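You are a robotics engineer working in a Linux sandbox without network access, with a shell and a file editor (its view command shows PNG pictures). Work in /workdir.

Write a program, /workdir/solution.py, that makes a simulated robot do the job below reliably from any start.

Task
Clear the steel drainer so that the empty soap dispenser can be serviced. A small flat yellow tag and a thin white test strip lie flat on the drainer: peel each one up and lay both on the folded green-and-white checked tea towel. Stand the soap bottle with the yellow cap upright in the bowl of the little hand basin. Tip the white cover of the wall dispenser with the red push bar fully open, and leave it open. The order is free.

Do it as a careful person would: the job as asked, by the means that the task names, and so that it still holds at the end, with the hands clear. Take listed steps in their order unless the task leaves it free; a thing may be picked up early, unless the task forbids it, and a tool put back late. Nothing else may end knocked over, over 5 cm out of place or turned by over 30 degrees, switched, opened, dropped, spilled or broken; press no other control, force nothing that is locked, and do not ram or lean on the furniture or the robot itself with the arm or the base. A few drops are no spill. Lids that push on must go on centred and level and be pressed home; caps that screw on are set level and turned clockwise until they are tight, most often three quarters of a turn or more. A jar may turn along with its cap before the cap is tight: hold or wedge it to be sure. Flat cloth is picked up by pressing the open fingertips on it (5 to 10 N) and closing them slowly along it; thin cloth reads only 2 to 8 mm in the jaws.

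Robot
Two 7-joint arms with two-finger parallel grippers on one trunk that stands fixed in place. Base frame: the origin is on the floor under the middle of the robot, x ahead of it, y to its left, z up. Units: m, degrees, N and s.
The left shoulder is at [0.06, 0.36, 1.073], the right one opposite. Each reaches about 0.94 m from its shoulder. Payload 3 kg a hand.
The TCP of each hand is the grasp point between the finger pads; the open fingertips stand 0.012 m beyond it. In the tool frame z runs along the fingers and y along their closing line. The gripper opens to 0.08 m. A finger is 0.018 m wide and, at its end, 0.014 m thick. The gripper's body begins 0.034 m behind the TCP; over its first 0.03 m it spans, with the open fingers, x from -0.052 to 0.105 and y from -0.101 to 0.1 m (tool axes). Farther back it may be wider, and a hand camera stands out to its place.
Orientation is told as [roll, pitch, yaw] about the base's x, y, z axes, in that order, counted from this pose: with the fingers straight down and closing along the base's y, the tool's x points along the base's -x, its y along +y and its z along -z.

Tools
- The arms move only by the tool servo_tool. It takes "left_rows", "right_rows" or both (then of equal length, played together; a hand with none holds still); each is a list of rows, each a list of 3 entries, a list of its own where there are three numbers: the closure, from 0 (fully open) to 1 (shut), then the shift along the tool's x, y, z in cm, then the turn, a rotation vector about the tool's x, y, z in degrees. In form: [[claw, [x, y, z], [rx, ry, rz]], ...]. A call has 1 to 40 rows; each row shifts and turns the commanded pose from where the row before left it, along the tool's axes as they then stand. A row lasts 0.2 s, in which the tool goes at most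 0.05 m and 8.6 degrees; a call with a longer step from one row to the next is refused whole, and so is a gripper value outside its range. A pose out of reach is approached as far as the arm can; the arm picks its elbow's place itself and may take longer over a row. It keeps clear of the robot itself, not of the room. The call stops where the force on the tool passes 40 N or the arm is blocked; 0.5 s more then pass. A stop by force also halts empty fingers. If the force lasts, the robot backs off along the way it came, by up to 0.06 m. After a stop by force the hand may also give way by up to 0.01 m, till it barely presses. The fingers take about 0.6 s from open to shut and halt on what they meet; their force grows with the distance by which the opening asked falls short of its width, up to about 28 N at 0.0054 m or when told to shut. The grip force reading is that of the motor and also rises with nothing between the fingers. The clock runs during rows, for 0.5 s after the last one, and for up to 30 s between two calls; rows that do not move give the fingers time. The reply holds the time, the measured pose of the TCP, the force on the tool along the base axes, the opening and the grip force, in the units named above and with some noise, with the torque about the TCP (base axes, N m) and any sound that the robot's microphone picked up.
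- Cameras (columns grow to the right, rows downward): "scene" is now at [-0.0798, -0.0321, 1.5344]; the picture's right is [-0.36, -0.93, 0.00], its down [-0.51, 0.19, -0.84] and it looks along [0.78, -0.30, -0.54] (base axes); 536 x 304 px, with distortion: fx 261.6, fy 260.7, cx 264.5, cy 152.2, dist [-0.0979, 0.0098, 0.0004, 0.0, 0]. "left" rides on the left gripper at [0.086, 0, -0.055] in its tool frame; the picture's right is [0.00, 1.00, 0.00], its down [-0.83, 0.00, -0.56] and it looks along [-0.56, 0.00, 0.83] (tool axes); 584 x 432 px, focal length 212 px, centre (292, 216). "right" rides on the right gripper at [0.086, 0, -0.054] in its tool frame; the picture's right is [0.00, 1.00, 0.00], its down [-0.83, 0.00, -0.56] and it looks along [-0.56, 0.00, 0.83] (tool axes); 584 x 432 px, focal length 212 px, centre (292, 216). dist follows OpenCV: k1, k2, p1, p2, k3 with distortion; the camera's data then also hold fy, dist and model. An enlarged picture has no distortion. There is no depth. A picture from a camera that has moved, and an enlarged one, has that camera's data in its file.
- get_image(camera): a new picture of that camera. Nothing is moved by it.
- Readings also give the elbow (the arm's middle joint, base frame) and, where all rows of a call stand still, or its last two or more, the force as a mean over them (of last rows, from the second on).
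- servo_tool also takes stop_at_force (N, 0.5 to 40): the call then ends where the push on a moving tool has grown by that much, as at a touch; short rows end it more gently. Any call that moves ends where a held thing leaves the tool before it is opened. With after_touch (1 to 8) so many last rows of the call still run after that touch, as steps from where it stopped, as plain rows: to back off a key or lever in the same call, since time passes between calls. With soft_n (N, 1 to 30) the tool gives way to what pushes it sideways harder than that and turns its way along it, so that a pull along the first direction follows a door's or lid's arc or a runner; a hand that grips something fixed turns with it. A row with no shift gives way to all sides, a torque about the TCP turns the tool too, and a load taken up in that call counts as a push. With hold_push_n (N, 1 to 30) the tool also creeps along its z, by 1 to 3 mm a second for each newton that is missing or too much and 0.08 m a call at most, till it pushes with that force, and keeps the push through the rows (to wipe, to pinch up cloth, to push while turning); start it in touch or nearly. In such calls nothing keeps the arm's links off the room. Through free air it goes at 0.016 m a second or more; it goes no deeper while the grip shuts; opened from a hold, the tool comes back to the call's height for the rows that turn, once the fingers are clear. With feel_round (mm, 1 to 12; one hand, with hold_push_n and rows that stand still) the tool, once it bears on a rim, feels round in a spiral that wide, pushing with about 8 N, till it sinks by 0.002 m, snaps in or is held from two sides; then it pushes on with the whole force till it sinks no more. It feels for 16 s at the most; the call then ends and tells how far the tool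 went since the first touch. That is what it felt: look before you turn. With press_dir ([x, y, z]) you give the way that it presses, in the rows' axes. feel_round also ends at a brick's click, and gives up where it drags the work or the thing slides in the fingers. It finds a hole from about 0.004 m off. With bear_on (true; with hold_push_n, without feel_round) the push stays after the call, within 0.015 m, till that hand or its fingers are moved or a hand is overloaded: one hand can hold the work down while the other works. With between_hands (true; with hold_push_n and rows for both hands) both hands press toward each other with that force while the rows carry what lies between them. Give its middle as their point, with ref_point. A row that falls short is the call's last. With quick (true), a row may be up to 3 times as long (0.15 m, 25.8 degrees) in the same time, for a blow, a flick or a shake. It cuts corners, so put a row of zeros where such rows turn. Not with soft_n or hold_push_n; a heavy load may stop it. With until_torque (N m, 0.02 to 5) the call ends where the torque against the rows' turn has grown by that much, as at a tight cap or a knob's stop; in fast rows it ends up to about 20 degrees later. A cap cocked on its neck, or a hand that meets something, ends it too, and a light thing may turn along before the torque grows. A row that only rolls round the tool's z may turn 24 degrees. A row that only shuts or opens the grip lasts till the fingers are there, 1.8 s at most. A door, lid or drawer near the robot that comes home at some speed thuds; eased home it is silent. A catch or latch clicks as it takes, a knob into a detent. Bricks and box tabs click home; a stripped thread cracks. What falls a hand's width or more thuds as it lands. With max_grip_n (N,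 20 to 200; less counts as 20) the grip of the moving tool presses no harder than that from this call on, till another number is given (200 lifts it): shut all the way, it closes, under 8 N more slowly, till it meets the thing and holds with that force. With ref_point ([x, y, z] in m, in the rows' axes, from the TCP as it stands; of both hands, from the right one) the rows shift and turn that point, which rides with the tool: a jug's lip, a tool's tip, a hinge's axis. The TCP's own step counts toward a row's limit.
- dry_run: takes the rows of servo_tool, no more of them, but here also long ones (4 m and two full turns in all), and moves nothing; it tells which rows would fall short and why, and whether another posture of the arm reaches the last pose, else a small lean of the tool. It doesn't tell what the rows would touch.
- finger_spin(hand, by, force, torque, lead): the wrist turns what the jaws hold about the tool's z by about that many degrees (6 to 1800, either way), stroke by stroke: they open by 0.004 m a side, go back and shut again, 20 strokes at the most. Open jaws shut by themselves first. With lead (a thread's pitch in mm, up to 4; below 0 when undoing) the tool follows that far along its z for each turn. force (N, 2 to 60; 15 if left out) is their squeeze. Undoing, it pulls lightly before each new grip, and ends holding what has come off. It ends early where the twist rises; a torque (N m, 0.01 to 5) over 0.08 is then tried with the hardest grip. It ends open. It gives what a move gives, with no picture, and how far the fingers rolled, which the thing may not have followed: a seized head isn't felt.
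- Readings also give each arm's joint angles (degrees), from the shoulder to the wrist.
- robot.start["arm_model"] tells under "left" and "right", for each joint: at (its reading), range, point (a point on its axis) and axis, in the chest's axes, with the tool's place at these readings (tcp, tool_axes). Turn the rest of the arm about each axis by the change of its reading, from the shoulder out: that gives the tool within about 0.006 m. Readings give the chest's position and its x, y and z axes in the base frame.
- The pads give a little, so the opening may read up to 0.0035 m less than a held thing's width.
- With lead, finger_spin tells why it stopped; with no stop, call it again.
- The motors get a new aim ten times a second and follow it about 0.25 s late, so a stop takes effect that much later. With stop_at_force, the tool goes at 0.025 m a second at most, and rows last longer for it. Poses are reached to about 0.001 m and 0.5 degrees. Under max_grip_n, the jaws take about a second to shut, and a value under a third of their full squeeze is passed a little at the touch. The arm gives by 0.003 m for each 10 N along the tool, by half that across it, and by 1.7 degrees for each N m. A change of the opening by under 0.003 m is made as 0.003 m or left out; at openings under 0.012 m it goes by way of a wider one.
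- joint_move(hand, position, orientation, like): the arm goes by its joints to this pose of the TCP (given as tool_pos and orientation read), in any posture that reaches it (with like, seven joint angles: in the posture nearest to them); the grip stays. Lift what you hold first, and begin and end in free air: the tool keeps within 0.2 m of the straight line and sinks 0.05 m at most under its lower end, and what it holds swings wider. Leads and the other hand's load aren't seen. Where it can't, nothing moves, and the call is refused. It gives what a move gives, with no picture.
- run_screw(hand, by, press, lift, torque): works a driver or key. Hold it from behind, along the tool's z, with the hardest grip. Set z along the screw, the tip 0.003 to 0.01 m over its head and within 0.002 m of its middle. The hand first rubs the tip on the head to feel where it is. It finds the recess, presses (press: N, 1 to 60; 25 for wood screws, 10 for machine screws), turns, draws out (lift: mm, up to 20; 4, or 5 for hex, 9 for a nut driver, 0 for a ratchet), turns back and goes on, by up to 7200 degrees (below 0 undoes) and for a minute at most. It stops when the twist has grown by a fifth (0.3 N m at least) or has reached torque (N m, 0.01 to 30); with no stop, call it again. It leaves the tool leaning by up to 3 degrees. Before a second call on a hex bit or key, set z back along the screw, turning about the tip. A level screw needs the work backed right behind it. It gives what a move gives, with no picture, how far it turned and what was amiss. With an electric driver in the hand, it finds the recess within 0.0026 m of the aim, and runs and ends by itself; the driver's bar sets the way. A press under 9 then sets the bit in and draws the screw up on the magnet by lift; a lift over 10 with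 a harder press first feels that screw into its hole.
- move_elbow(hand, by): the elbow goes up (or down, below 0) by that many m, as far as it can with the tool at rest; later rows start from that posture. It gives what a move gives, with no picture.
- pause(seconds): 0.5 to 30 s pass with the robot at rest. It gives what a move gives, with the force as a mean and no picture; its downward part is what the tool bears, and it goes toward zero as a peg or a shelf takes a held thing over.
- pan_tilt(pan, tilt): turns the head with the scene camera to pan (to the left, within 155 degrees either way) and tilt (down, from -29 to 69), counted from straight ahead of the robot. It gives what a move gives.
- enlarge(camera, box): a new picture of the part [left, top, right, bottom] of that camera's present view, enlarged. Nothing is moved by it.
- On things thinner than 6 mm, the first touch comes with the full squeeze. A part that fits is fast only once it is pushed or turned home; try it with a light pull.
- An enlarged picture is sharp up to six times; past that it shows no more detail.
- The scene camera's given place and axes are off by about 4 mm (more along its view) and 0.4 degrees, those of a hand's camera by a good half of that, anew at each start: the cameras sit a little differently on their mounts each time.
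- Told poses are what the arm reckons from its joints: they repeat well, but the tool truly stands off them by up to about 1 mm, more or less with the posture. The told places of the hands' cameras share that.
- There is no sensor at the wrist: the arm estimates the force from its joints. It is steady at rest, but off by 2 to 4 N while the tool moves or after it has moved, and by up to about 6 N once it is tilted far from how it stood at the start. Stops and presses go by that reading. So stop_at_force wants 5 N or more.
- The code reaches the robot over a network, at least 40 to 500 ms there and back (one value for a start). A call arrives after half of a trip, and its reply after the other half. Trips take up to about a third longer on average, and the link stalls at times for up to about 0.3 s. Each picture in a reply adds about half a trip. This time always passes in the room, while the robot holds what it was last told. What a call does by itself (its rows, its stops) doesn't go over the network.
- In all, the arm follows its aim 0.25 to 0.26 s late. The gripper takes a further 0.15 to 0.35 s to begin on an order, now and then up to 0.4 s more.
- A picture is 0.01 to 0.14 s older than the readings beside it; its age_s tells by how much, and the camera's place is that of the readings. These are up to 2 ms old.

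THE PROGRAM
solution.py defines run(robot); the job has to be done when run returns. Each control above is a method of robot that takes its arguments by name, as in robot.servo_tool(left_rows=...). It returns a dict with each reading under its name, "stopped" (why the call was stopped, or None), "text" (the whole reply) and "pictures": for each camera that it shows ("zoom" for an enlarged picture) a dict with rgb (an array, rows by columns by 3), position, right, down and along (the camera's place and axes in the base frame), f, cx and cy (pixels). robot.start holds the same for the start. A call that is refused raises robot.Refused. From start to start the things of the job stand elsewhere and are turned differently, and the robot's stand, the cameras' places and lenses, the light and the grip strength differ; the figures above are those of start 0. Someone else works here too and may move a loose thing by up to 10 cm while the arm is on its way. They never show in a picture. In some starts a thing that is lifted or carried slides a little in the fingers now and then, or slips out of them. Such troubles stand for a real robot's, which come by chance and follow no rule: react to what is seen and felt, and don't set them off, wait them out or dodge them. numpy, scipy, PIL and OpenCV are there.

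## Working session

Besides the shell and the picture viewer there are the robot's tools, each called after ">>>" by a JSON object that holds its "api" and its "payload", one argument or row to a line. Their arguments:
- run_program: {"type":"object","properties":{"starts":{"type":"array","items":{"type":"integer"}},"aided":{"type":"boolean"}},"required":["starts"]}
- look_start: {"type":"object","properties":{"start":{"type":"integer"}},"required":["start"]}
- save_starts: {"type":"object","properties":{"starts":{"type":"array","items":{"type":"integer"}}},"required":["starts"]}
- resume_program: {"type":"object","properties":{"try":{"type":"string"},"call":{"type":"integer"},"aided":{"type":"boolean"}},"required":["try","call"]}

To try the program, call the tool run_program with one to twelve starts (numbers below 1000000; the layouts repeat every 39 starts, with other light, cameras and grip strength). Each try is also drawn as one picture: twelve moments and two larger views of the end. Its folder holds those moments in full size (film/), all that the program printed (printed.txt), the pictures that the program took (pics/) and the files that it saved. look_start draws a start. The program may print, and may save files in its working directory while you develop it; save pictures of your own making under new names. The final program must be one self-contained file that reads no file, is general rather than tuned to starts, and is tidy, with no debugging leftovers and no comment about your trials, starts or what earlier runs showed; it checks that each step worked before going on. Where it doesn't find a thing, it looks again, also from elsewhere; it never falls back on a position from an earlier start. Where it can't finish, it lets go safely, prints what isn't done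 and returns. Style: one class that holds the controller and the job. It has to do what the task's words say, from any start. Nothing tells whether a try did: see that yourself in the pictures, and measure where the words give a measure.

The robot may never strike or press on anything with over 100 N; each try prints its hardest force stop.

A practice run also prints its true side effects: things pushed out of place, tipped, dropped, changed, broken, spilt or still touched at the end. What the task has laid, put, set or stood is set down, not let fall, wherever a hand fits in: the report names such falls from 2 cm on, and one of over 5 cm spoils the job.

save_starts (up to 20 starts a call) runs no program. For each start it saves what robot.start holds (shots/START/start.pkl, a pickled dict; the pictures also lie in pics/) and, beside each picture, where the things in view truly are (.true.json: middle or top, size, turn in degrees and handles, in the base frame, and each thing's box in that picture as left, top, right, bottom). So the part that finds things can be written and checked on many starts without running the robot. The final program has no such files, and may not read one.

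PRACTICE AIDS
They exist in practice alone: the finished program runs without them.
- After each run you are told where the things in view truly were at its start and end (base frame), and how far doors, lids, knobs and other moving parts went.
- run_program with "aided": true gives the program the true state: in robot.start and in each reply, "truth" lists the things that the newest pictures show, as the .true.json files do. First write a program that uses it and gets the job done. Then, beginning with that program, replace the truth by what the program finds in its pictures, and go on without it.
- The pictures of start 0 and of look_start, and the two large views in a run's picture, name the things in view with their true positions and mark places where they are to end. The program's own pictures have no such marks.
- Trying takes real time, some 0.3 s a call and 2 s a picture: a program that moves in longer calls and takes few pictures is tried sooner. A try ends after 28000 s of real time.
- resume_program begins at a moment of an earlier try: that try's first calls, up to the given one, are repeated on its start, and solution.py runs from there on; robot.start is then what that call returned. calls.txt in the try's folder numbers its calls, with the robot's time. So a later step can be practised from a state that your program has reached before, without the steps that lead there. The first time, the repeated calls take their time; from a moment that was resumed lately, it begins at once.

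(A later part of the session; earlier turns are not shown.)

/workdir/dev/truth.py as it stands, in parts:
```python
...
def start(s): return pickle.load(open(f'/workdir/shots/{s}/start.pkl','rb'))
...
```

View /workdir/view/d.png

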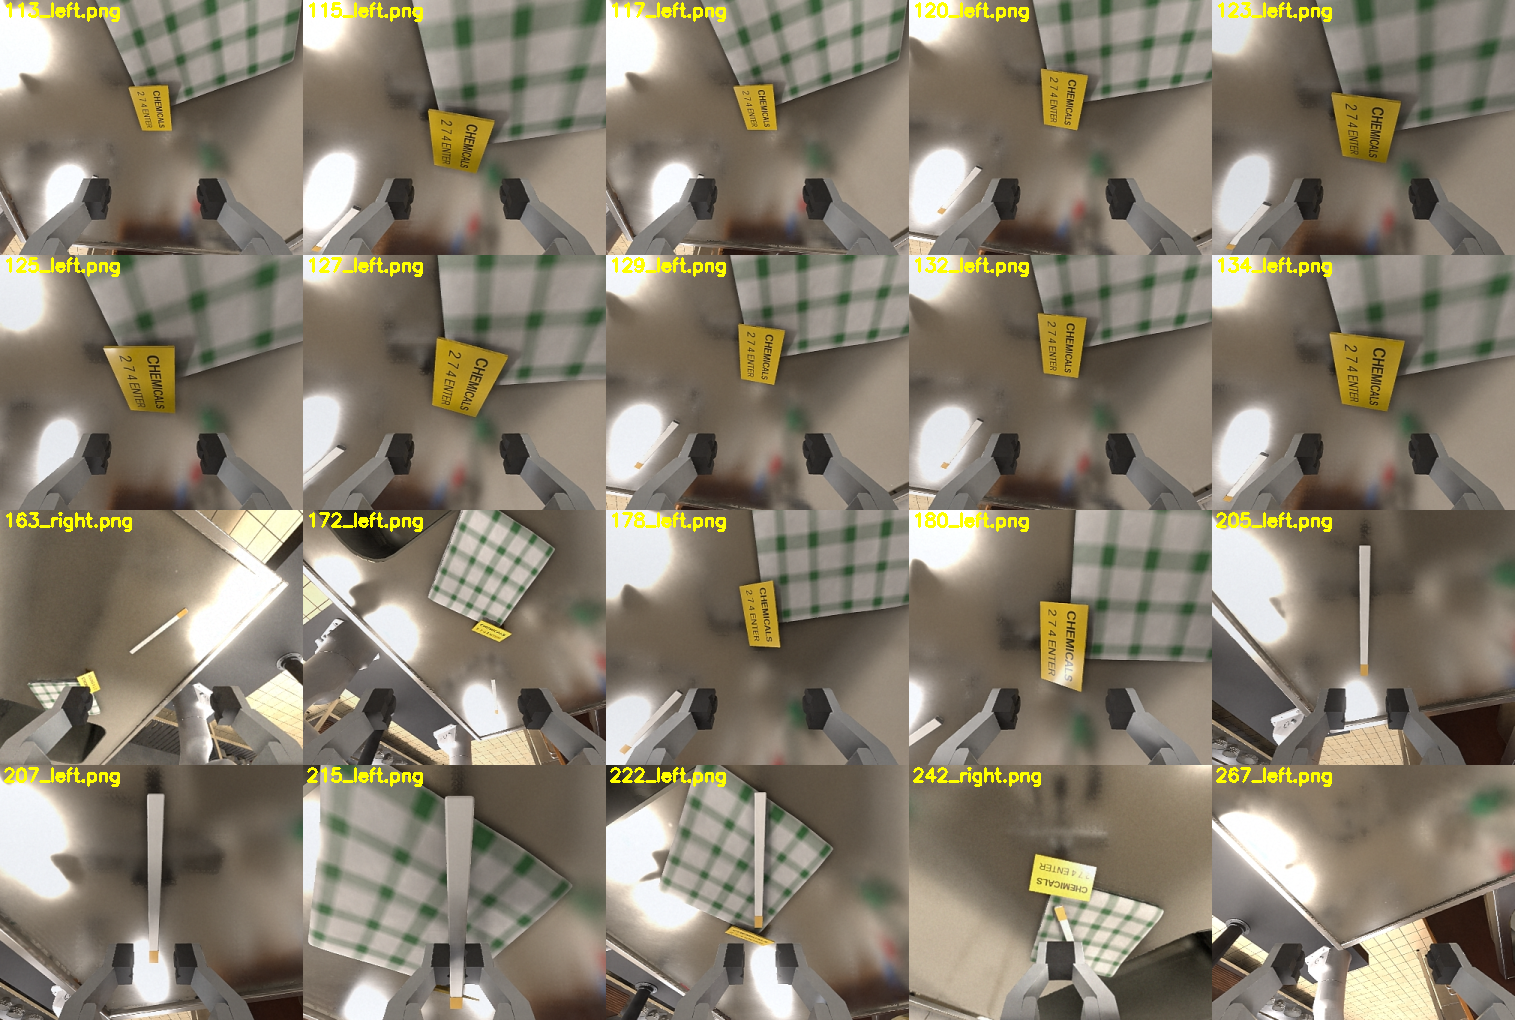

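```bash
cd /workdir; sed -n 60,76p runs/066_start3945/calls.txt | tr '\n' ';'; echo; sed -n 296,308p runs/066_start3949/calls.txt | tr '\n' ';'; cat dev/exp.py | head -50; sed -n 40,135p dev/p1_head.py; cat > solution.py <<'E'
def run(robot):
    print('\n'.join(l for l in robot.start['text'].split('\n') if 'joint' not in l and 'chest' not in l and 'elbow' not in l and 'torque' not in l))
E
```

```text
60 101.8 s pan_tilt;61 102.0 s enlarge;62 103.5 s pan_tilt;63 103.6 s enlarge;64 107.2 s joint_move;65 109.3 s joint_move;66 110.8 s joint_move;67 112.2 s joint_move;68 113.6 s joint_move;69 115.0 s joint_move;70 116.5 s servo_tool;71 116.7 s get_image;72 118.2 s servo_tool;73 118.3 s get_image;74 119.5 s servo_tool;75 121.4 s servo_tool;76 124.0 s servo_tool;
296 398.7 s get_image;297 400.1 s servo_tool;298 400.2 s get_image;299 401.3 s servo_tool;300 403.1 s servo_tool;301 405.5 s servo_tool;302 407.1 s servo_tool;303 408.1 s servo_tool;304 409.7 s pause;305 411.7 s servo_tool;306 413.1 s joint_move;307 414.4 s joint_move;308 415.8 s joint_move;
def topple(self, sign):
    t = self.true("bottle"); self.things["bottle"] = t
    d = heading(t.yaw + np.pi / 2); d = d * np.sign(d @ (np.array([-0.25, 0.13, t.at[2]]) - t.at)) * sign
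    end = t.at + 0.18 * d
    if not (DRAINER[0] < end[0] < DRAINER[1] and DRAINER[2] - 0.01 < end[1] < DRAINER[3]): return False
    self.pushed = np.arctan2(d[1], d[0]); options = []
    for hand, yaw, lean in product(HANDS, np.radians(range(0, 360, 30)), LEANS[:4]):
        R = downward(yaw, lean); p = t.at + 0.143 * UP
        options.append(dict(hand=hand, way=[(p - 0.04 * d + 0.07 * UP, R), (p - 0.04 * d, R), (p + 0.05 * d, R), (p + 0.05 * d + 0.07 * UP, R)], gap=0, cost=abs(lean)))
    plan = self.choose(options, ["bottle"])
    if not plan: return False
    hand = self.take_up(plan, "topple"); self.snap(hand)
    if np.linalg.norm(self.true("bottle").at - t.at) > 0.005:
        self.park(hand); return topple(self, sign)
    self.servo(hand, plan["way"][1:], 0.01); self.call("pause", seconds=1); self.park(hand)
    self.things.pop("bottle", None); self.vouched.discard("bottle")
    return True

for k in ("tag", "strip", "cover"): del STEPS[k]
TRIES = 14
FLAT_ = FLAT
_work = Dev.work
def work(self, name):
    todo = self.__dict__.setdefault("todo", [1, -1])
    t = self.th.get(NAMES["bottle"])
    while todo and t and t["tilt"] < 10:
        if topple(self, todo.pop(0)):
            self.flag("toppled"); return
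    _work(self, name)
Dev.work = work
_right = Dev.right_bottle
def right(self):
    self.kind = "fallen"; _right(self); self.snap(next(iter(self.busy))); self.flag("righted tilt %s" % self.th[NAMES["bottle"]]["tilt"])
Dev.right_bottle = right
def survey(self):
    self.kind = "survey"; self.things.pop(FALLEN, None)
    known = self.things.get("bottle"); found = known and self.inspect("bottle", known.at)
    if not found and not (known and "bottle" in self.vouched):
        self.things.pop("bottle", None); found = self.scan("bottle", self.gaze(list(product(DRAINER[:2], DRAINER[2:], (DRAINER_Z, 1.06)))))
    if found: self.things["bottle"] = found[1]
    log("SURVEY", self.things)
Dev.survey = survey
    (3, 0, 0.055, 0, 0.065), (3, 0, -0.055, 0, 0.065), (3, -0.045, -0.03, 0.05, 0.06),
    (3, -0.0825, 0, 0.1, 0.06), (4, 0, 0, -0.22, 0.06), (4, 0, 0.04, -0.175, 0.055),
    (4, 0, 0.075, -0.13, 0.04), (4, 0, 0.085, -0.085, 0.04), (4, 0, 0.085, -0.045, 0.04),
    (4, 0, 0.07, 0, 0.06), (5, 0, 0, 0, 0.055), (5, -0.045, 0, 0, 0.055),
    (5, -0.088, 0, -0.025, 0.055), (5, -0.088, 0, 0.02, 0.052), (6, 0, 0, -0.13, 0.05),
    *[(6, 0, y, -0.122, 0.03) for y in (-0.05, 0.05)],
    *[(6, 0, y, -0.105, 0.025) for y in (-0.08, 0.08)],
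    *[(6, 0, y, -0.086, 0.03) for y in (-0.075, -0.038, 0, 0.038, 0.075)],
    *[(6, 0, y, -0.055, 0.023) for y in (-0.082, -0.055, -0.027, 0, 0.027, 0.055, 0.082)],
    (6, -0.036, 0, -0.085, 0.024), (6, 0.05, 0, -0.085, 0.012), (6, 0.086, 0, -0.058, 0.024),
    *[(6, 0, y, -0.008, 0.022) for y in (-0.045, 0, 0.045)]])
FINGER_BALLS = 3
SHOULDER_BALLS = 2
UPPER_ARM_BALLS = 6
FIRST_WRIST_BALL = 15
# balls that cover the head and its mast, in the base frame
MAST = np.array([(-0.12, 0, z, 0.04) for z in np.arange(0.8, 1.5, 0.07)] + [(-0.11, 0, 1.55, 0.12)])

# ---- the fixed furniture, as boxes: x from, x to, y from, y to, z from, z to
DRAINER_Z = 0.912
FURNITURE = {
    "wall": (0.012, 0.5, -2, 3, 0, 3),
    "sink unit": (-0.69, 0.1, 0.158, 2.5, 0, DRAINER_Z),
    "front rim": (-0.69, -0.673, 0.158, 2.5, 0.8, 0.924),
    "side rim": (-0.69, 0.1, 0.158, 0.178, 0.8, 0.924),
    "sink tap": (-0.3, 0.1, 1.1, 1.35, 0.9, 1.3),
    "basin": (-0.295, 0.1, -0.275, 0.148, 0.5, 0.914),
    "basin tap": (-0.1, 0.1, 0.05, 0.135, 0.9, 1.045),
    "spout": (-0.155, -0.07, 0.0, 0.08, 0.99, 1.055),
    "sanitiser bottle": (-0.072, 0.1, -0.195, -0.095, 0.9, 1.07),
    "soap dispenser": (-0.107, 0.1, -0.065, 0.065, 1.152, 1.42),
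    "sanitiser dispenser": (-0.107, 0.1, -0.243, -0.113, 1.152, 1.42),
    "plaster box": (-0.09, 0.1, 0.135, 0.23, 1.275, 1.515),
    "wall cupboard": (-0.37, 0.1, 0.235, 2.5, 1.5, 2.5),
    "paper dispenser": (-0.25, 0.1, -0.16, 0.11, 1.6, 2.1),
    "first aid box": (-0.2, 0.1, -1.0, -0.4, 1.55, 2.1),
    "cabinet": (-0.468, 0.1, -1.5, -0.273, 0, 1.243),
    "cabinet handles": (-0.51, -0.4, -1.0, -0.5, 0, 1.14),
}
OVER_DRAINER = (-0.67, -0.02, 0.16, 0.8, 0.9, 1.06)     # where the bottle may stand
OPEN_COVER = (-0.275, 0.1, -0.065, 0.065, 1.152, 1.53)
DRAINER = (-0.673, -0.012, 0.178, 0.8)      # inside its rims: x from, x to, y from, y to
BASIN = (-0.26, -0.093, -0.25, 0.09)
BASIN_FLOOR = np.array([-0.169, -0.079, 0.78])
BASIN_APPROACH = ((-0.25, 0.235), (-0.235, -0.04))      # straight across the drainer's rim and past the spout
HINGE = np.array([0.0, 0.0, 1.398])
BAR_EDGE = np.array([-0.088, 0.0, 1.153])   # the red bar's lower back edge, by which the cover is lifted
BAR = np.array([(x, side * y, z) for side in (-1, 1) for x, y, z in (       # the red bar's corners
    (-0.0985, 0.047, 1.203), (-0.09, 0.0466, 1.2034), (-0.092, 0.048, 1.171), (-0.106, 0.047, 1.168),
    (-0.091, 0.027, 1.1556), (-0.11, 0.0275, 1.154))])
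TO_BLUE_BAR = np.array([0.0, -0.178, 0.0])
FULLY_OPEN = np.radians(85)

# ---- the loose things: length, width, height
FALLEN = "fallen bottle"
SIZES = {"towel": (0.152, 0.152, 0.017), "bottle": (0.081, 0.055, 0.144), FALLEN: (0.144, 0.081, 0.055),
         "tag": (0.07, 0.04, 0.002), "strip": (0.16, 0.01, 0.004)}
CAP_WIDTH, CAP_HEIGHT = 0.028, 0.017
# the bottle's cross sections: how far from its middle, width, thickness, radius of the corners
BODY = ((-0.072, 0.077, 0.051, 0.01), (0.035, 0.081, 0.055, 0.01), (0.056, 0.028, 0.028, 0.014))
CAP = ((0.057, 0.027, 0.027, 0.0135), (0.072, 0.027, 0.027, 0.0135))
STRIP_PAD = 0.022           # the length of its orange end
CHECK = 0.034               # from one green stripe of the towel to the next; there are five each way
FLAT = ("tag", "strip")
OVERHANG = {"tag": -0.004, "strip": 0.012}      # the most that each is meant to stand out over the towel
# how each is sought: the height and thickness of what is seen of it (of the bottle, its cap), the turn
# after which it looks the same, the steps of the search in turn and in place, and the least score
Look = namedtuple("Look", "height thickness period swing step sure")
LOOKS = {"towel": Look(0.008, 0, 90, 5, 0.003, 0.47), "bottle": Look(0.1355, CAP_HEIGHT, 1, 1, 0.002, 0.81),
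         FALLEN: Look(0.0265, 0, 360, 6, 0.0025, 0.72),
         "tag": Look(0.001, 0.002, 180, 10, 0.0025, 0.6), "strip": Look(0.002, 0.004, 360, 4, 0.002, 0.71)}
HIDDEN = 0.4                # what a clue counts for where it is out of sight
GLARE = 205                 # nothing white stands out from steel that is as bright as this
TOWEL_Z = DRAINER_Z + SIZES["towel"][2]
CARRY = 0.035               # how high things are carried
LEANS = np.radians([0, -15, 15, -28, -40, -52])
STEPS = {"bottle": "stand the soap bottle in the basin", "tag": "lay the tag on the towel",
         "strip": "lay the test strip on the towel", "cover": "tip the dispenser's cover open"}
CAMERA = np.array([0.086, 0, -0.055])       # in the tool frame
CAMERA_LEAN = np.radians(34)
TRIES = 8                   # for each step

# a shade that is stronger, by about the contrast, at the inner points of a thing than at the outer ones;
# reverse tells how much the opposite contrast counts
Clue = namedtuple("Clue", "shade contrast reverse weight inner outer")
Thing = namedtuple("Thing", "at yaw")       # the middle of its underside, the way of its long side


class Trouble(Exception):
    """A step did not go as planned."""


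def unit(v):
    v = np.asarray(v, float)
    return v / np.linalg.norm(v, axis=-1, keepdims=True)
```

>>> {"api": "resume_program", "payload": {
  "try": "066_start3949",
  "call": 304
}}

```text
start 3949: the program ran to its end; ended at 410 s after 0 calls; force stops 0; side effects: code tag is still touched; picture: runs/067_start3949/film.png
truly, at the start (base frame, m): plastic code tag middle [0.321, -0.002, 0.913], turned -65.0 degrees; folded tea towel middle [0.514, 0.377, 0.92], turned 124.0 degrees; sanitiser test stick middle [0.402, 0.056, 0.914], turned -108.0 degrees; hand soap refill middle [0.649, 0.022, 0.984], turned -7.0 degrees; hand soap dispenser cover middle [0.879, -0.308, 1.306], turned to 0.0 degrees (shut 0.0, open 85.0)
truly, at the end (base frame, m): plastic code tag middle [0.469, 0.27, 0.933], turned -52.0 degrees; folded tea towel middle [0.514, 0.38, 0.92], turned 124.0 degrees; sanitiser test stick middle [0.536, 0.368, 0.931], turned -115.0 degrees; hand soap refill middle [0.766, -0.413, 0.852], turned -42.0 degrees; hand soap dispenser cover middle [0.879, -0.308, 1.306], turned to 0.0 degrees (shut 0.0, open 85.0)
truly, parts that move: hand soap dispenser cover turns from 0 (shut) to 85 (open) degrees: 0 at the start, 0 to 0 on the way, 0 at the end; hand soap push bar slides from 0 (shut) to 12 (open) mm: -0 at the start, -0 to -0 on the way, -0 at the end; hand sanitiser dispenser cover turns from 0 (shut) to 85 (open) degrees: 0 at the start, 0 to 0 on the way, 0 at the end; hand sanitiser push bar slides from 0 (shut) to 12 (open) mm: -0 at the start, -0 to -0 on the way, -0 at the end
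t: 409.7
left_tool_pos: [0.4841, 0.2509, 0.9501]
left_orientation: [0.4, 0.2, -52.0]
left_force: [-0.5, -0.5, 0.1]
left_mean force: [-0.45, -0.67, 0.27]
left_finger_gap: 0.0012
left_finger_force: 34.1
right_tool_pos: [0.3986, -0.4512, 1.36]
right_orientation: [0.0, 0.1, 15.1]
right_force: [-2.1, -0.8, 1.4]
right_mean force: [-1.92, -0.96, 1.43]
right_finger_gap: 0.0
right_finger_force: 18.6
head pan, tilt: [27.8, 39.9]
```

```bash
cd /workdir; cat > solution.py <<'E'
import numpy as np
from scipy.spatial.transform import Rotation as Ro
def run(robot):
    s=robot.start; h=min(('left','right'),key=lambda h:s[h+'_tool_pos'][2]); p0=np.array(s[h+'_tool_pos']); print(h,p0,s[h+'_orientation'])
    R=Ro.from_euler('xyz',s[h+'_orientation'],degrees=True).as_matrix()@np.diag([-1,1,-1]); up=R[2]
    o=1-0.056/0.08; st={'d':s}
    def go(claw,dz,step,**k):
        n=max(1,int(np.ceil(abs(dz)/step))) if dz else 2
        st['d']=d=robot.servo_tool(**{h+'_rows':[[claw,(100*dz/n*up).tolist(),[0,0,0]]]*n},**k); return d
    z=lambda:st['d'][h+'_tool_pos'][2]
    base=p0[2]-0.022
    for step,extra,N in ((0.0015,0,8),(0.0008,0,8),(0.0008,0.0004,4),(0.0008,0.0008,4),(0.0008,0.0012,3),(0.0008,-0.001,4)):
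        out=[]
        for k in range(N):
            go(o,base+0.005-z(),0.003); go(o,-0.013,step,stop_at_force=5); zt=z()
            if extra: go(o,extra,1)
            zp=z(); d=go(1,0,1); d=go(1,0.02,0.02); g=d[h+'_finger_gap']
            out.append('%.1f>%.1f:%s'%(1000*(zt-base),1000*(zp-base),'ok' if g>0.03 else 'LOST'))
            if g>0.03: go(1,zp+0.001-z(),0.005)
            go(o,0,1); go(o,0.01,0.01)
        print(step,extra,*out)
E
```

```text
(no output)
```

>>> {"api": "resume_program", "payload": {
  "try": "066_start3945",
  "call": 74
}}

```text
start 3945: the program ran to its end; ended at 463 s after 226 calls; force stops 0; side effects: none; picture: runs/068_start3945/film.png
truly, at the start (base frame, m): plastic code tag middle [0.788, -0.054, 0.913], turned 90.0 degrees; folded tea towel middle [0.881, 0.327, 0.92], turned 86.0 degrees; sanitiser test stick middle [0.626, 0.18, 0.914], turned 42.0 degrees; hand soap refill middle [0.683, 0.034, 0.984], turned 34.0 degrees; hand basin top [0.623, -0.463, 0.78], turned -135.0 degrees; hand soap dispenser cover middle [0.757, -0.486, 1.306], turned to 0.0 degrees (shut 0.0, open 85.0)
truly, at the end (base frame, m): plastic code tag middle [0.792, -0.061, 0.913], turned 92.0 degrees; folded tea towel middle [0.881, 0.327, 0.92], turned 86.0 degrees; sanitiser test stick middle [0.626, 0.18, 0.914], turned 42.0 degrees; hand soap refill middle [0.602, -0.479, 0.852], turned 5.0 degrees; hand soap dispenser cover middle [0.757, -0.486, 1.306], turned to 0.0 degrees (shut 0.0, open 85.0)
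truly, parts that move: hand soap dispenser cover turns from 0 (shut) to 85 (open) degrees: 0 at the start, 0 to 0 on the way, 0 at the end; hand soap push bar slides from 0 (shut) to 12 (open) mm: -0 at the start, -0 to -0 on the way, -0 at the end; hand sanitiser dispenser cover turns from 0 (shut) to 85 (open) degrees: 0 at the start, 0 to 0 on the way, 0 at the end; hand sanitiser push bar slides from 0 (shut) to 12 (open) mm: -0 at the start, -0 to -0 on the way, -0 at the end
left [ 0.7888 -0.054   0.9491] [-0.2, 39.9, 90.8]
0.0015 0 0.0>0.0:ok 0.1>0.1:ok 0.0>0.0:ok 0.0>0.0:ok 0.0>0.0:ok 0.1>0.1:ok 0.0>0.0:ok 0.0>0.0:ok
0.0008 0 0.0>0.0:ok -0.1>-0.1:ok 0.0>0.0:ok 0.0>0.0:ok 0.0>0.0:ok 0.1>0.1:ok -0.1>-0.1:ok 0.0>0.0:ok
0.0008 0.0004 0.0>0.0:ok -0.1>-0.1:ok 0.1>0.1:ok -0.1>-0.1:ok
0.0008 0.0008 0.0>1.1:LOST -0.1>1.2:LOST -0.1>-0.1:ok 0.0>0.1:LOST
0.0008 0.0012 0.0>1.0:LOST 0.0>0.8:LOST -0.2>1.1:LOST
0.0008 -0.001 -0.3>-0.3:ok -0.1>-0.1:ok 0.0>0.0:ok 0.0>0.0:ok
```

```bash
cd /workdir; cat > solution.py <<'E'
import numpy as np
from scipy.spatial.transform import Rotation as Ro
def run(robot):
    s=robot.start; h=min(('left','right'),key=lambda h:s[h+'_tool_pos'][2]); p0=np.array(s[h+'_tool_pos']); print(h,p0,s[h+'_orientation'])
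    R=Ro.from_euler('xyz',s[h+'_orientation'],degrees=True).as_matrix()@np.diag([-1,1,-1]); up=R[2]
    o=1-0.056/0.08; st={'d':s}
    def go(claw,dz,step,**k):
        n=max(1,int(np.ceil(abs(dz)/step))) if dz else 2
        st['d']=d=robot.servo_tool(**{h+'_rows':[[claw,(100*dz/n*up).tolist(),[0,0,0]]]*n},**k); return d
    z=lambda:st['d'][h+'_tool_pos'][2]
    base=p0[2]-0.005
    out={}
    for k in range(7):
        for step,push in ((0.0008,0),(0.0015,0),(0.0008,6)):
            if k or step!=0.0008 or push: go(o,base+0.005-z(),0.003)
            go(o,-0.013,step,stop_at_force=5); zt=z()
            d=go(1,0,1,**(dict(hold_push_n=push,press_dir=(-up).tolist()) if push else {})); zp=z(); f=d[h+'_force'][2]
            d=go(1,0.035,0.02); g=d[h+'_finger_gap']
            out.setdefault((step,push),[]).append('%.1f>%.1f/%.0f:%s'%(1000*(zt-base),1000*(zp-base),f,'ok' if g>0.03 else 'LOST'))
            if g>0.03: go(1,zp+0.001-z(),0.005)
            go(o,0,1); go(o,0.01,0.01)
    for k,v in out.items(): print(k,*v)
E
```

```text
(no output)
```

>>> {"api": "resume_program", "payload": {
  "try": "066_start3955",
  "call": 81
}}

```text
start 3955: the program ran to its end; ended at 386 s after 144 calls; force stops 0; side effects: none; picture: runs/069_start3955/film.png
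truly, at the start (base frame, m): plastic code tag middle [0.338, -0.089, 0.913], turned 145.0 degrees; folded tea towel middle [0.768, -0.093, 0.92], turned -157.0 degrees; sanitiser test stick middle [0.52, 0.143, 0.914], turned -137.0 degrees; hand soap refill middle [0.562, -0.032, 0.984], turned -94.0 degrees; hand basin top [0.411, -0.604, 0.78], turned -135.0 degrees; hand soap dispenser cover middle [0.545, -0.627, 1.306], turned to 0.0 degrees (shut 0.0, open 85.0)
truly, at the end (base frame, m): plastic code tag middle [0.336, -0.087, 0.913], turned 147.0 degrees; folded tea towel middle [0.768, -0.093, 0.92], turned -157.0 degrees; sanitiser test stick middle [0.52, 0.143, 0.914], turned -137.0 degrees; hand soap refill middle [0.39, -0.62, 0.852], turned -123.0 degrees; hand soap dispenser cover middle [0.545, -0.627, 1.306], turned to 0.0 degrees (shut 0.0, open 85.0)
truly, parts that move: hand soap dispenser cover turns from 0 (shut) to 85 (open) degrees: 0 at the start, 0 to 0 on the way, 0 at the end; hand soap push bar slides from 0 (shut) to 12 (open) mm: -0 at the start, -0 to -0 on the way, -0 at the end; hand sanitiser dispenser cover turns from 0 (shut) to 85 (open) degrees: 0 at the start, 0 to 0 on the way, 0 at the end; hand sanitiser push bar slides from 0 (shut) to 12 (open) mm: -0 at the start, -0 to -0 on the way, -0 at the end
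right [ 0.3379 -0.0885  0.929 ] [0.0, 0.1, -32.7]
(0.0008, 0) 0.5>0.7/1:LOST 0.6>0.6/1:ok 0.6>0.5/0:ok 0.2>0.2/1:ok 0.4>0.5/1:ok 0.5>0.5/1:LOST 0.6>0.6/2:ok
(0.0015, 0) 0.6>0.6/2:ok 0.7>0.6/2:ok 0.7>0.4/1:ok 0.4>0.4/2:ok 0.3>0.5/-0:ok 0.4>0.5/-1:ok 0.4>0.4/1:ok
(0.0008, 6) 0.8>0.7/6:ok 0.4>0.3/4:ok 0.3>0.3/4:ok 0.6>0.8/6:ok 0.5>0.4/4:ok 0.4>0.4/7:ok 0.3>0.3/4:ok
```

>>> {"api": "resume_program", "payload": {
  "try": "066_start3948",
  "call": 70
}}

```text
start 3948: the program ran to its end; ended at 346 s after 143 calls; force stops 0; side effects: none; picture: runs/070_start3948/film.png
truly, at the start (base frame, m): plastic code tag middle [0.533, 0.31, 0.913], turned 153.0 degrees; folded tea towel middle [0.629, 0.779, 0.92], turned -139.0 degrees; sanitiser test stick middle [0.397, 0.373, 0.914], turned 116.0 degrees; hand soap refill middle [0.534, 0.578, 0.984], turned 22.0 degrees; hand soap dispenser cover middle [0.879, 0.092, 1.306], turned to 0.0 degrees (shut 0.0, open 85.0); upper linen drawer middle [0.623, -0.59, 1.074], slid to 0.0 (shut 0.0, open 0.336); hand sanitiser push bar middle [0.841, -0.086, 1.18], slid to -0.0 (shut 0.0, open 0.012); hand sanitiser dispenser cover middle [0.879, -0.086, 1.306], turned to 0.0 degrees (shut 0.0, open 85.0)
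truly, at the end (base frame, m): plastic code tag middle [0.542, 0.306, 0.913], turned 151.0 degrees; folded tea towel middle [0.629, 0.779, 0.92], turned -139.0 degrees; sanitiser test stick middle [0.397, 0.373, 0.914], turned 116.0 degrees; hand soap refill middle [0.762, -0.011, 0.852], turned -11.0 degrees; hand soap dispenser cover middle [0.879, 0.092, 1.306], turned to 0.0 degrees (shut 0.0, open 85.0); upper linen drawer middle [0.623, -0.59, 1.074], slid to 0.0 (shut 0.0, open 0.336)
truly, parts that move: hand soap dispenser cover turns from 0 (shut) to 85 (open) degrees: 0 at the start, 0 to 0 on the way, 0 at the end; upper linen drawer slides from 0 (shut) to 336 (open) mm: 0 at the start, 0 to 0 on the way, 0 at the end; hand sanitiser push bar slides from 0 (shut) to 12 (open) mm: -0 at the start, -0 to -0 on the way, -0 at the end; hand sanitiser dispenser cover turns from 0 (shut) to 85 (open) degrees: 0 at the start, 0 to 0 on the way, 0 at the end; hand soap push bar slides from 0 (shut) to 12 (open) mm: -0 at the start, -0 to -0 on the way, -0 at the end; right door of the right wall cupboard slides from 0 (shut) to 380 (open) mm: 0 at the start, 0 to 0 on the way, 0 at the end
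left [0.5158 0.3199 0.9288] [0.0, 0.1, -28.5]
(0.0008, 0) 0.7>0.9/2:LOST 0.9>0.9/2:ok 0.8>0.9/1:ok 1.0>1.0/1:ok 0.7>0.7/1:ok 1.0>1.0/0:ok 0.8>0.9/2:ok
(0.0015, 0) 1.0>1.0/1:ok 0.9>1.0/2:ok 0.8>1.0/1:ok 1.0>1.0/1:ok 0.9>0.9/2:LOST 0.9>0.9/2:ok 1.0>1.0/1:ok
(0.0008, 6) 0.9>0.9/6:ok 0.7>0.9/6:ok 1.1>1.0/5:ok 1.1>1.0/5:LOST 0.8>0.8/6:ok 0.9>0.9/7:ok 1.0>1.0/4:ok
```

```bash
cd /workdir/dev; grep -n "def towel_high" -A4 p*.py; grep -n "def outline" -A22 p1_head.py; sed -n 108,128p p3_see.py; grep -n "cramped\|hemmed_in\|set_gap(.*=" p*.py; grep -n "def choose" -A48 p2_motion.py; grep -l "TROUBLE the strip is not in" ../runs/*/log.txt | wc -l;  grep -l "TROUBLE the tag is not in" ../runs/*/log.txt | wc -l
```

```text
p1_head.py:214:def towel_high(thing):
p1_head.py-215-    """Whether a flat thing lies at the height of the towel's top."""
p1_head.py-216-    return thing.at[2] > TOWEL_Z - 0.005
p1_head.py-217-
p1_head.py-218-
196:def outline(thing, length, width):
197-    """Points round a level rectangle; thing.at may hold many places."""
198-    edge = [(u, v, 0) for u in np.linspace(-1, 1, 9) for v in (-1, 0, 1) if abs(u) == 1 or v]
199-    return thing.at[..., None, :] + (np.array(edge) * [length / 2, width / 2, 0]) @ turn(2, thing.yaw).T
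200-
201-
202-def outside(points, thing, length, width):
203-    """How far points are outside a level rectangle; below zero they are inside."""
204-    over = np.abs((points - thing.at) @ turn(2, thing.yaw))[..., :2] - [length / 2, width / 2]
205-    return np.linalg.norm(np.maximum(over, 0), axis=-1) + np.minimum(over.max(-1), 0)
206-
207-
208-def tiles(count):
209-    """The middles of so many by so many equal parts of the drainer."""
210-    x, y = (np.linspace(low, high, 2 * count + 1)[1::2] for low, high in (DRAINER[:2], DRAINER[2:]))
211-    return np.array(list(product(x, y, [DRAINER_Z])))
212-
213-
214-def towel_high(thing):
215-    """Whether a flat thing lies at the height of the towel's top."""
216-    return thing.at[2] > TOWEL_Z - 0.005
217-
218-
            raise Trouble("the hand does not see the red bar")
        shift[2] = 0
        self.origin = self.origin + self.axes @ shift
        self.mounts["scene"] = self.mounts["scene"] + shift @ self.bars_axes

    # ------------------------------------------------------------------ the loose things

    def may_be(self, view, name, thing):
        """Whether the thing can rest where it seems to be."""
        pixel = project(view, thing.at + LOOKS[name].height * UP)
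        x0, x1, y0, y1 = BASIN if thing.at[2] < DRAINER_Z - 0.05 else DRAINER
        if not ((0 < pixel).all() and (pixel < view["rgb"].shape[1::-1]).all()
                and x0 - 0.02 < thing.at[0] < x1 + 0.02 and y0 - 0.02 < thing.at[1] < y1 + 0.05):
            return False
        if name not in FLAT or "towel" not in self.things:
            return True
        sight = thing.at - view["position"]
        crossing = view["position"] + sight * (TOWEL_Z - view["position"][2]) / sight[2]
        off_towel = outside(crossing, self.things["towel"], *SIZES["towel"][:2])
        return (off_towel if towel_high(thing) else -off_towel) < 0.012     # at the edge it may lie aslant

p2_motion.py:21:        self.cramped = set()        # flat things that the fingers did not get down beside
p4_job.py:196:    def hemmed_in(self, name):
p4_job.py:198:        return name in self.cramped or (name in self.things and not self.pinches(name, self.things[name]))
p4_job.py:246:        if self.hemmed_in(name):
p4_job.py:252:            self.cramped.add(name)
p4_job.py:295:        self.cramped.discard(name)
p4_job.py:402:                if tuple(due[:2]) == FLAT and self.hemmed_in("tag") and not self.hemmed_in("strip"):
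177:    def choose(self, options, ignore=(), from_here=False):
178-        """The best of the options (dicts with hand, way and cost) and the posture to begin it in."""
179-        best, best_cost = None, np.inf
180-        for option, pose in product(options, self.spoilt):
181-            option["cost"] += steps(option["way"][0], pose, 0.06, 0.2) == 1
182-        options = sorted(options, key=lambda option: option["cost"])
183-        options = [option for option in options if self.within_reach(option["hand"], option["way"])]
184-        for first in range(0, len(options), 24):
185-            if options[first]["cost"] > best_cost - 0.15:
186-                break
187-            for hand in HANDS:
188-                pairs = [(option, q) for option in options[first:first + 24] if option["hand"] == hand
189-                         for q in ([self.joints(hand)] if from_here else self.postures(hand, option["way"][0]))]
190-                if not pairs:
191-                    continue
192-                q = np.array([pair[1] for pair in pairs])
193-                room, play = self.rehearse(hand, q, [pair[0]["way"] for pair in pairs], ignore)
194-                cost = (np.array([pair[0]["cost"] for pair in pairs])
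195-                        + 4 * np.clip(1 - room / 0.03, 0, 1) ** 2 + 0.5 * np.clip(1 - room / 0.08, 0, 1)
196-                        + 3 * np.clip(1 - play / np.radians(24), 0, 1) ** 2
197-                        + 2 * np.clip(-np.radians(35) - q[:, 1], 0, None)
198-                        + 0.08 * np.linalg.norm(q - self.joints(hand), axis=1))
199-                cost[(room < 0.004) | (play < np.radians(5))] = np.inf
200-                k = np.argmin(cost)
201-                if cost[k] < best_cost:
202-                    best, best_cost = dict(pairs[k][0], q=q[k]), cost[k]
203-        return best
204-
205-    def within_reach(self, hand, way):
206-        """A quick test that the arm is long enough for all poses of a way."""
207-        for p, R in way:
208-            flange = p - WRIST_TO_TCP[2] * R[:, 2] - self.shoulder(hand)
209-            along = flange @ R[:, 2]
210-            across = np.sqrt(max(flange @ flange - along ** 2, 0)) + WRIST_TO_TCP[0]
211-            if np.hypot(along, across) > 0.716:
212-                return False
213-        return True
214-
215-    def route(self, hand, goal):
216-        """Postures that lead clear of everything from the present one to the goal."""
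217-        start = self.joints(hand)
218-        ends = np.array([start, goal])
219-        end_room = self.clearance(hand, ends)
220-
221-        def free(a, b):
222-            q = a + np.linspace(0, 1, 2 + int(np.abs(b - a).max() / 0.04))[:, None] * (b - a)
223-            near = end_room - 0.003 + 0.08 * np.linalg.norm(q[:, None] - ends, axis=-1)
224-            return (self.clearance(hand, q) >= np.minimum(near.min(-1), 0.045)).all()
225-
0
18
```

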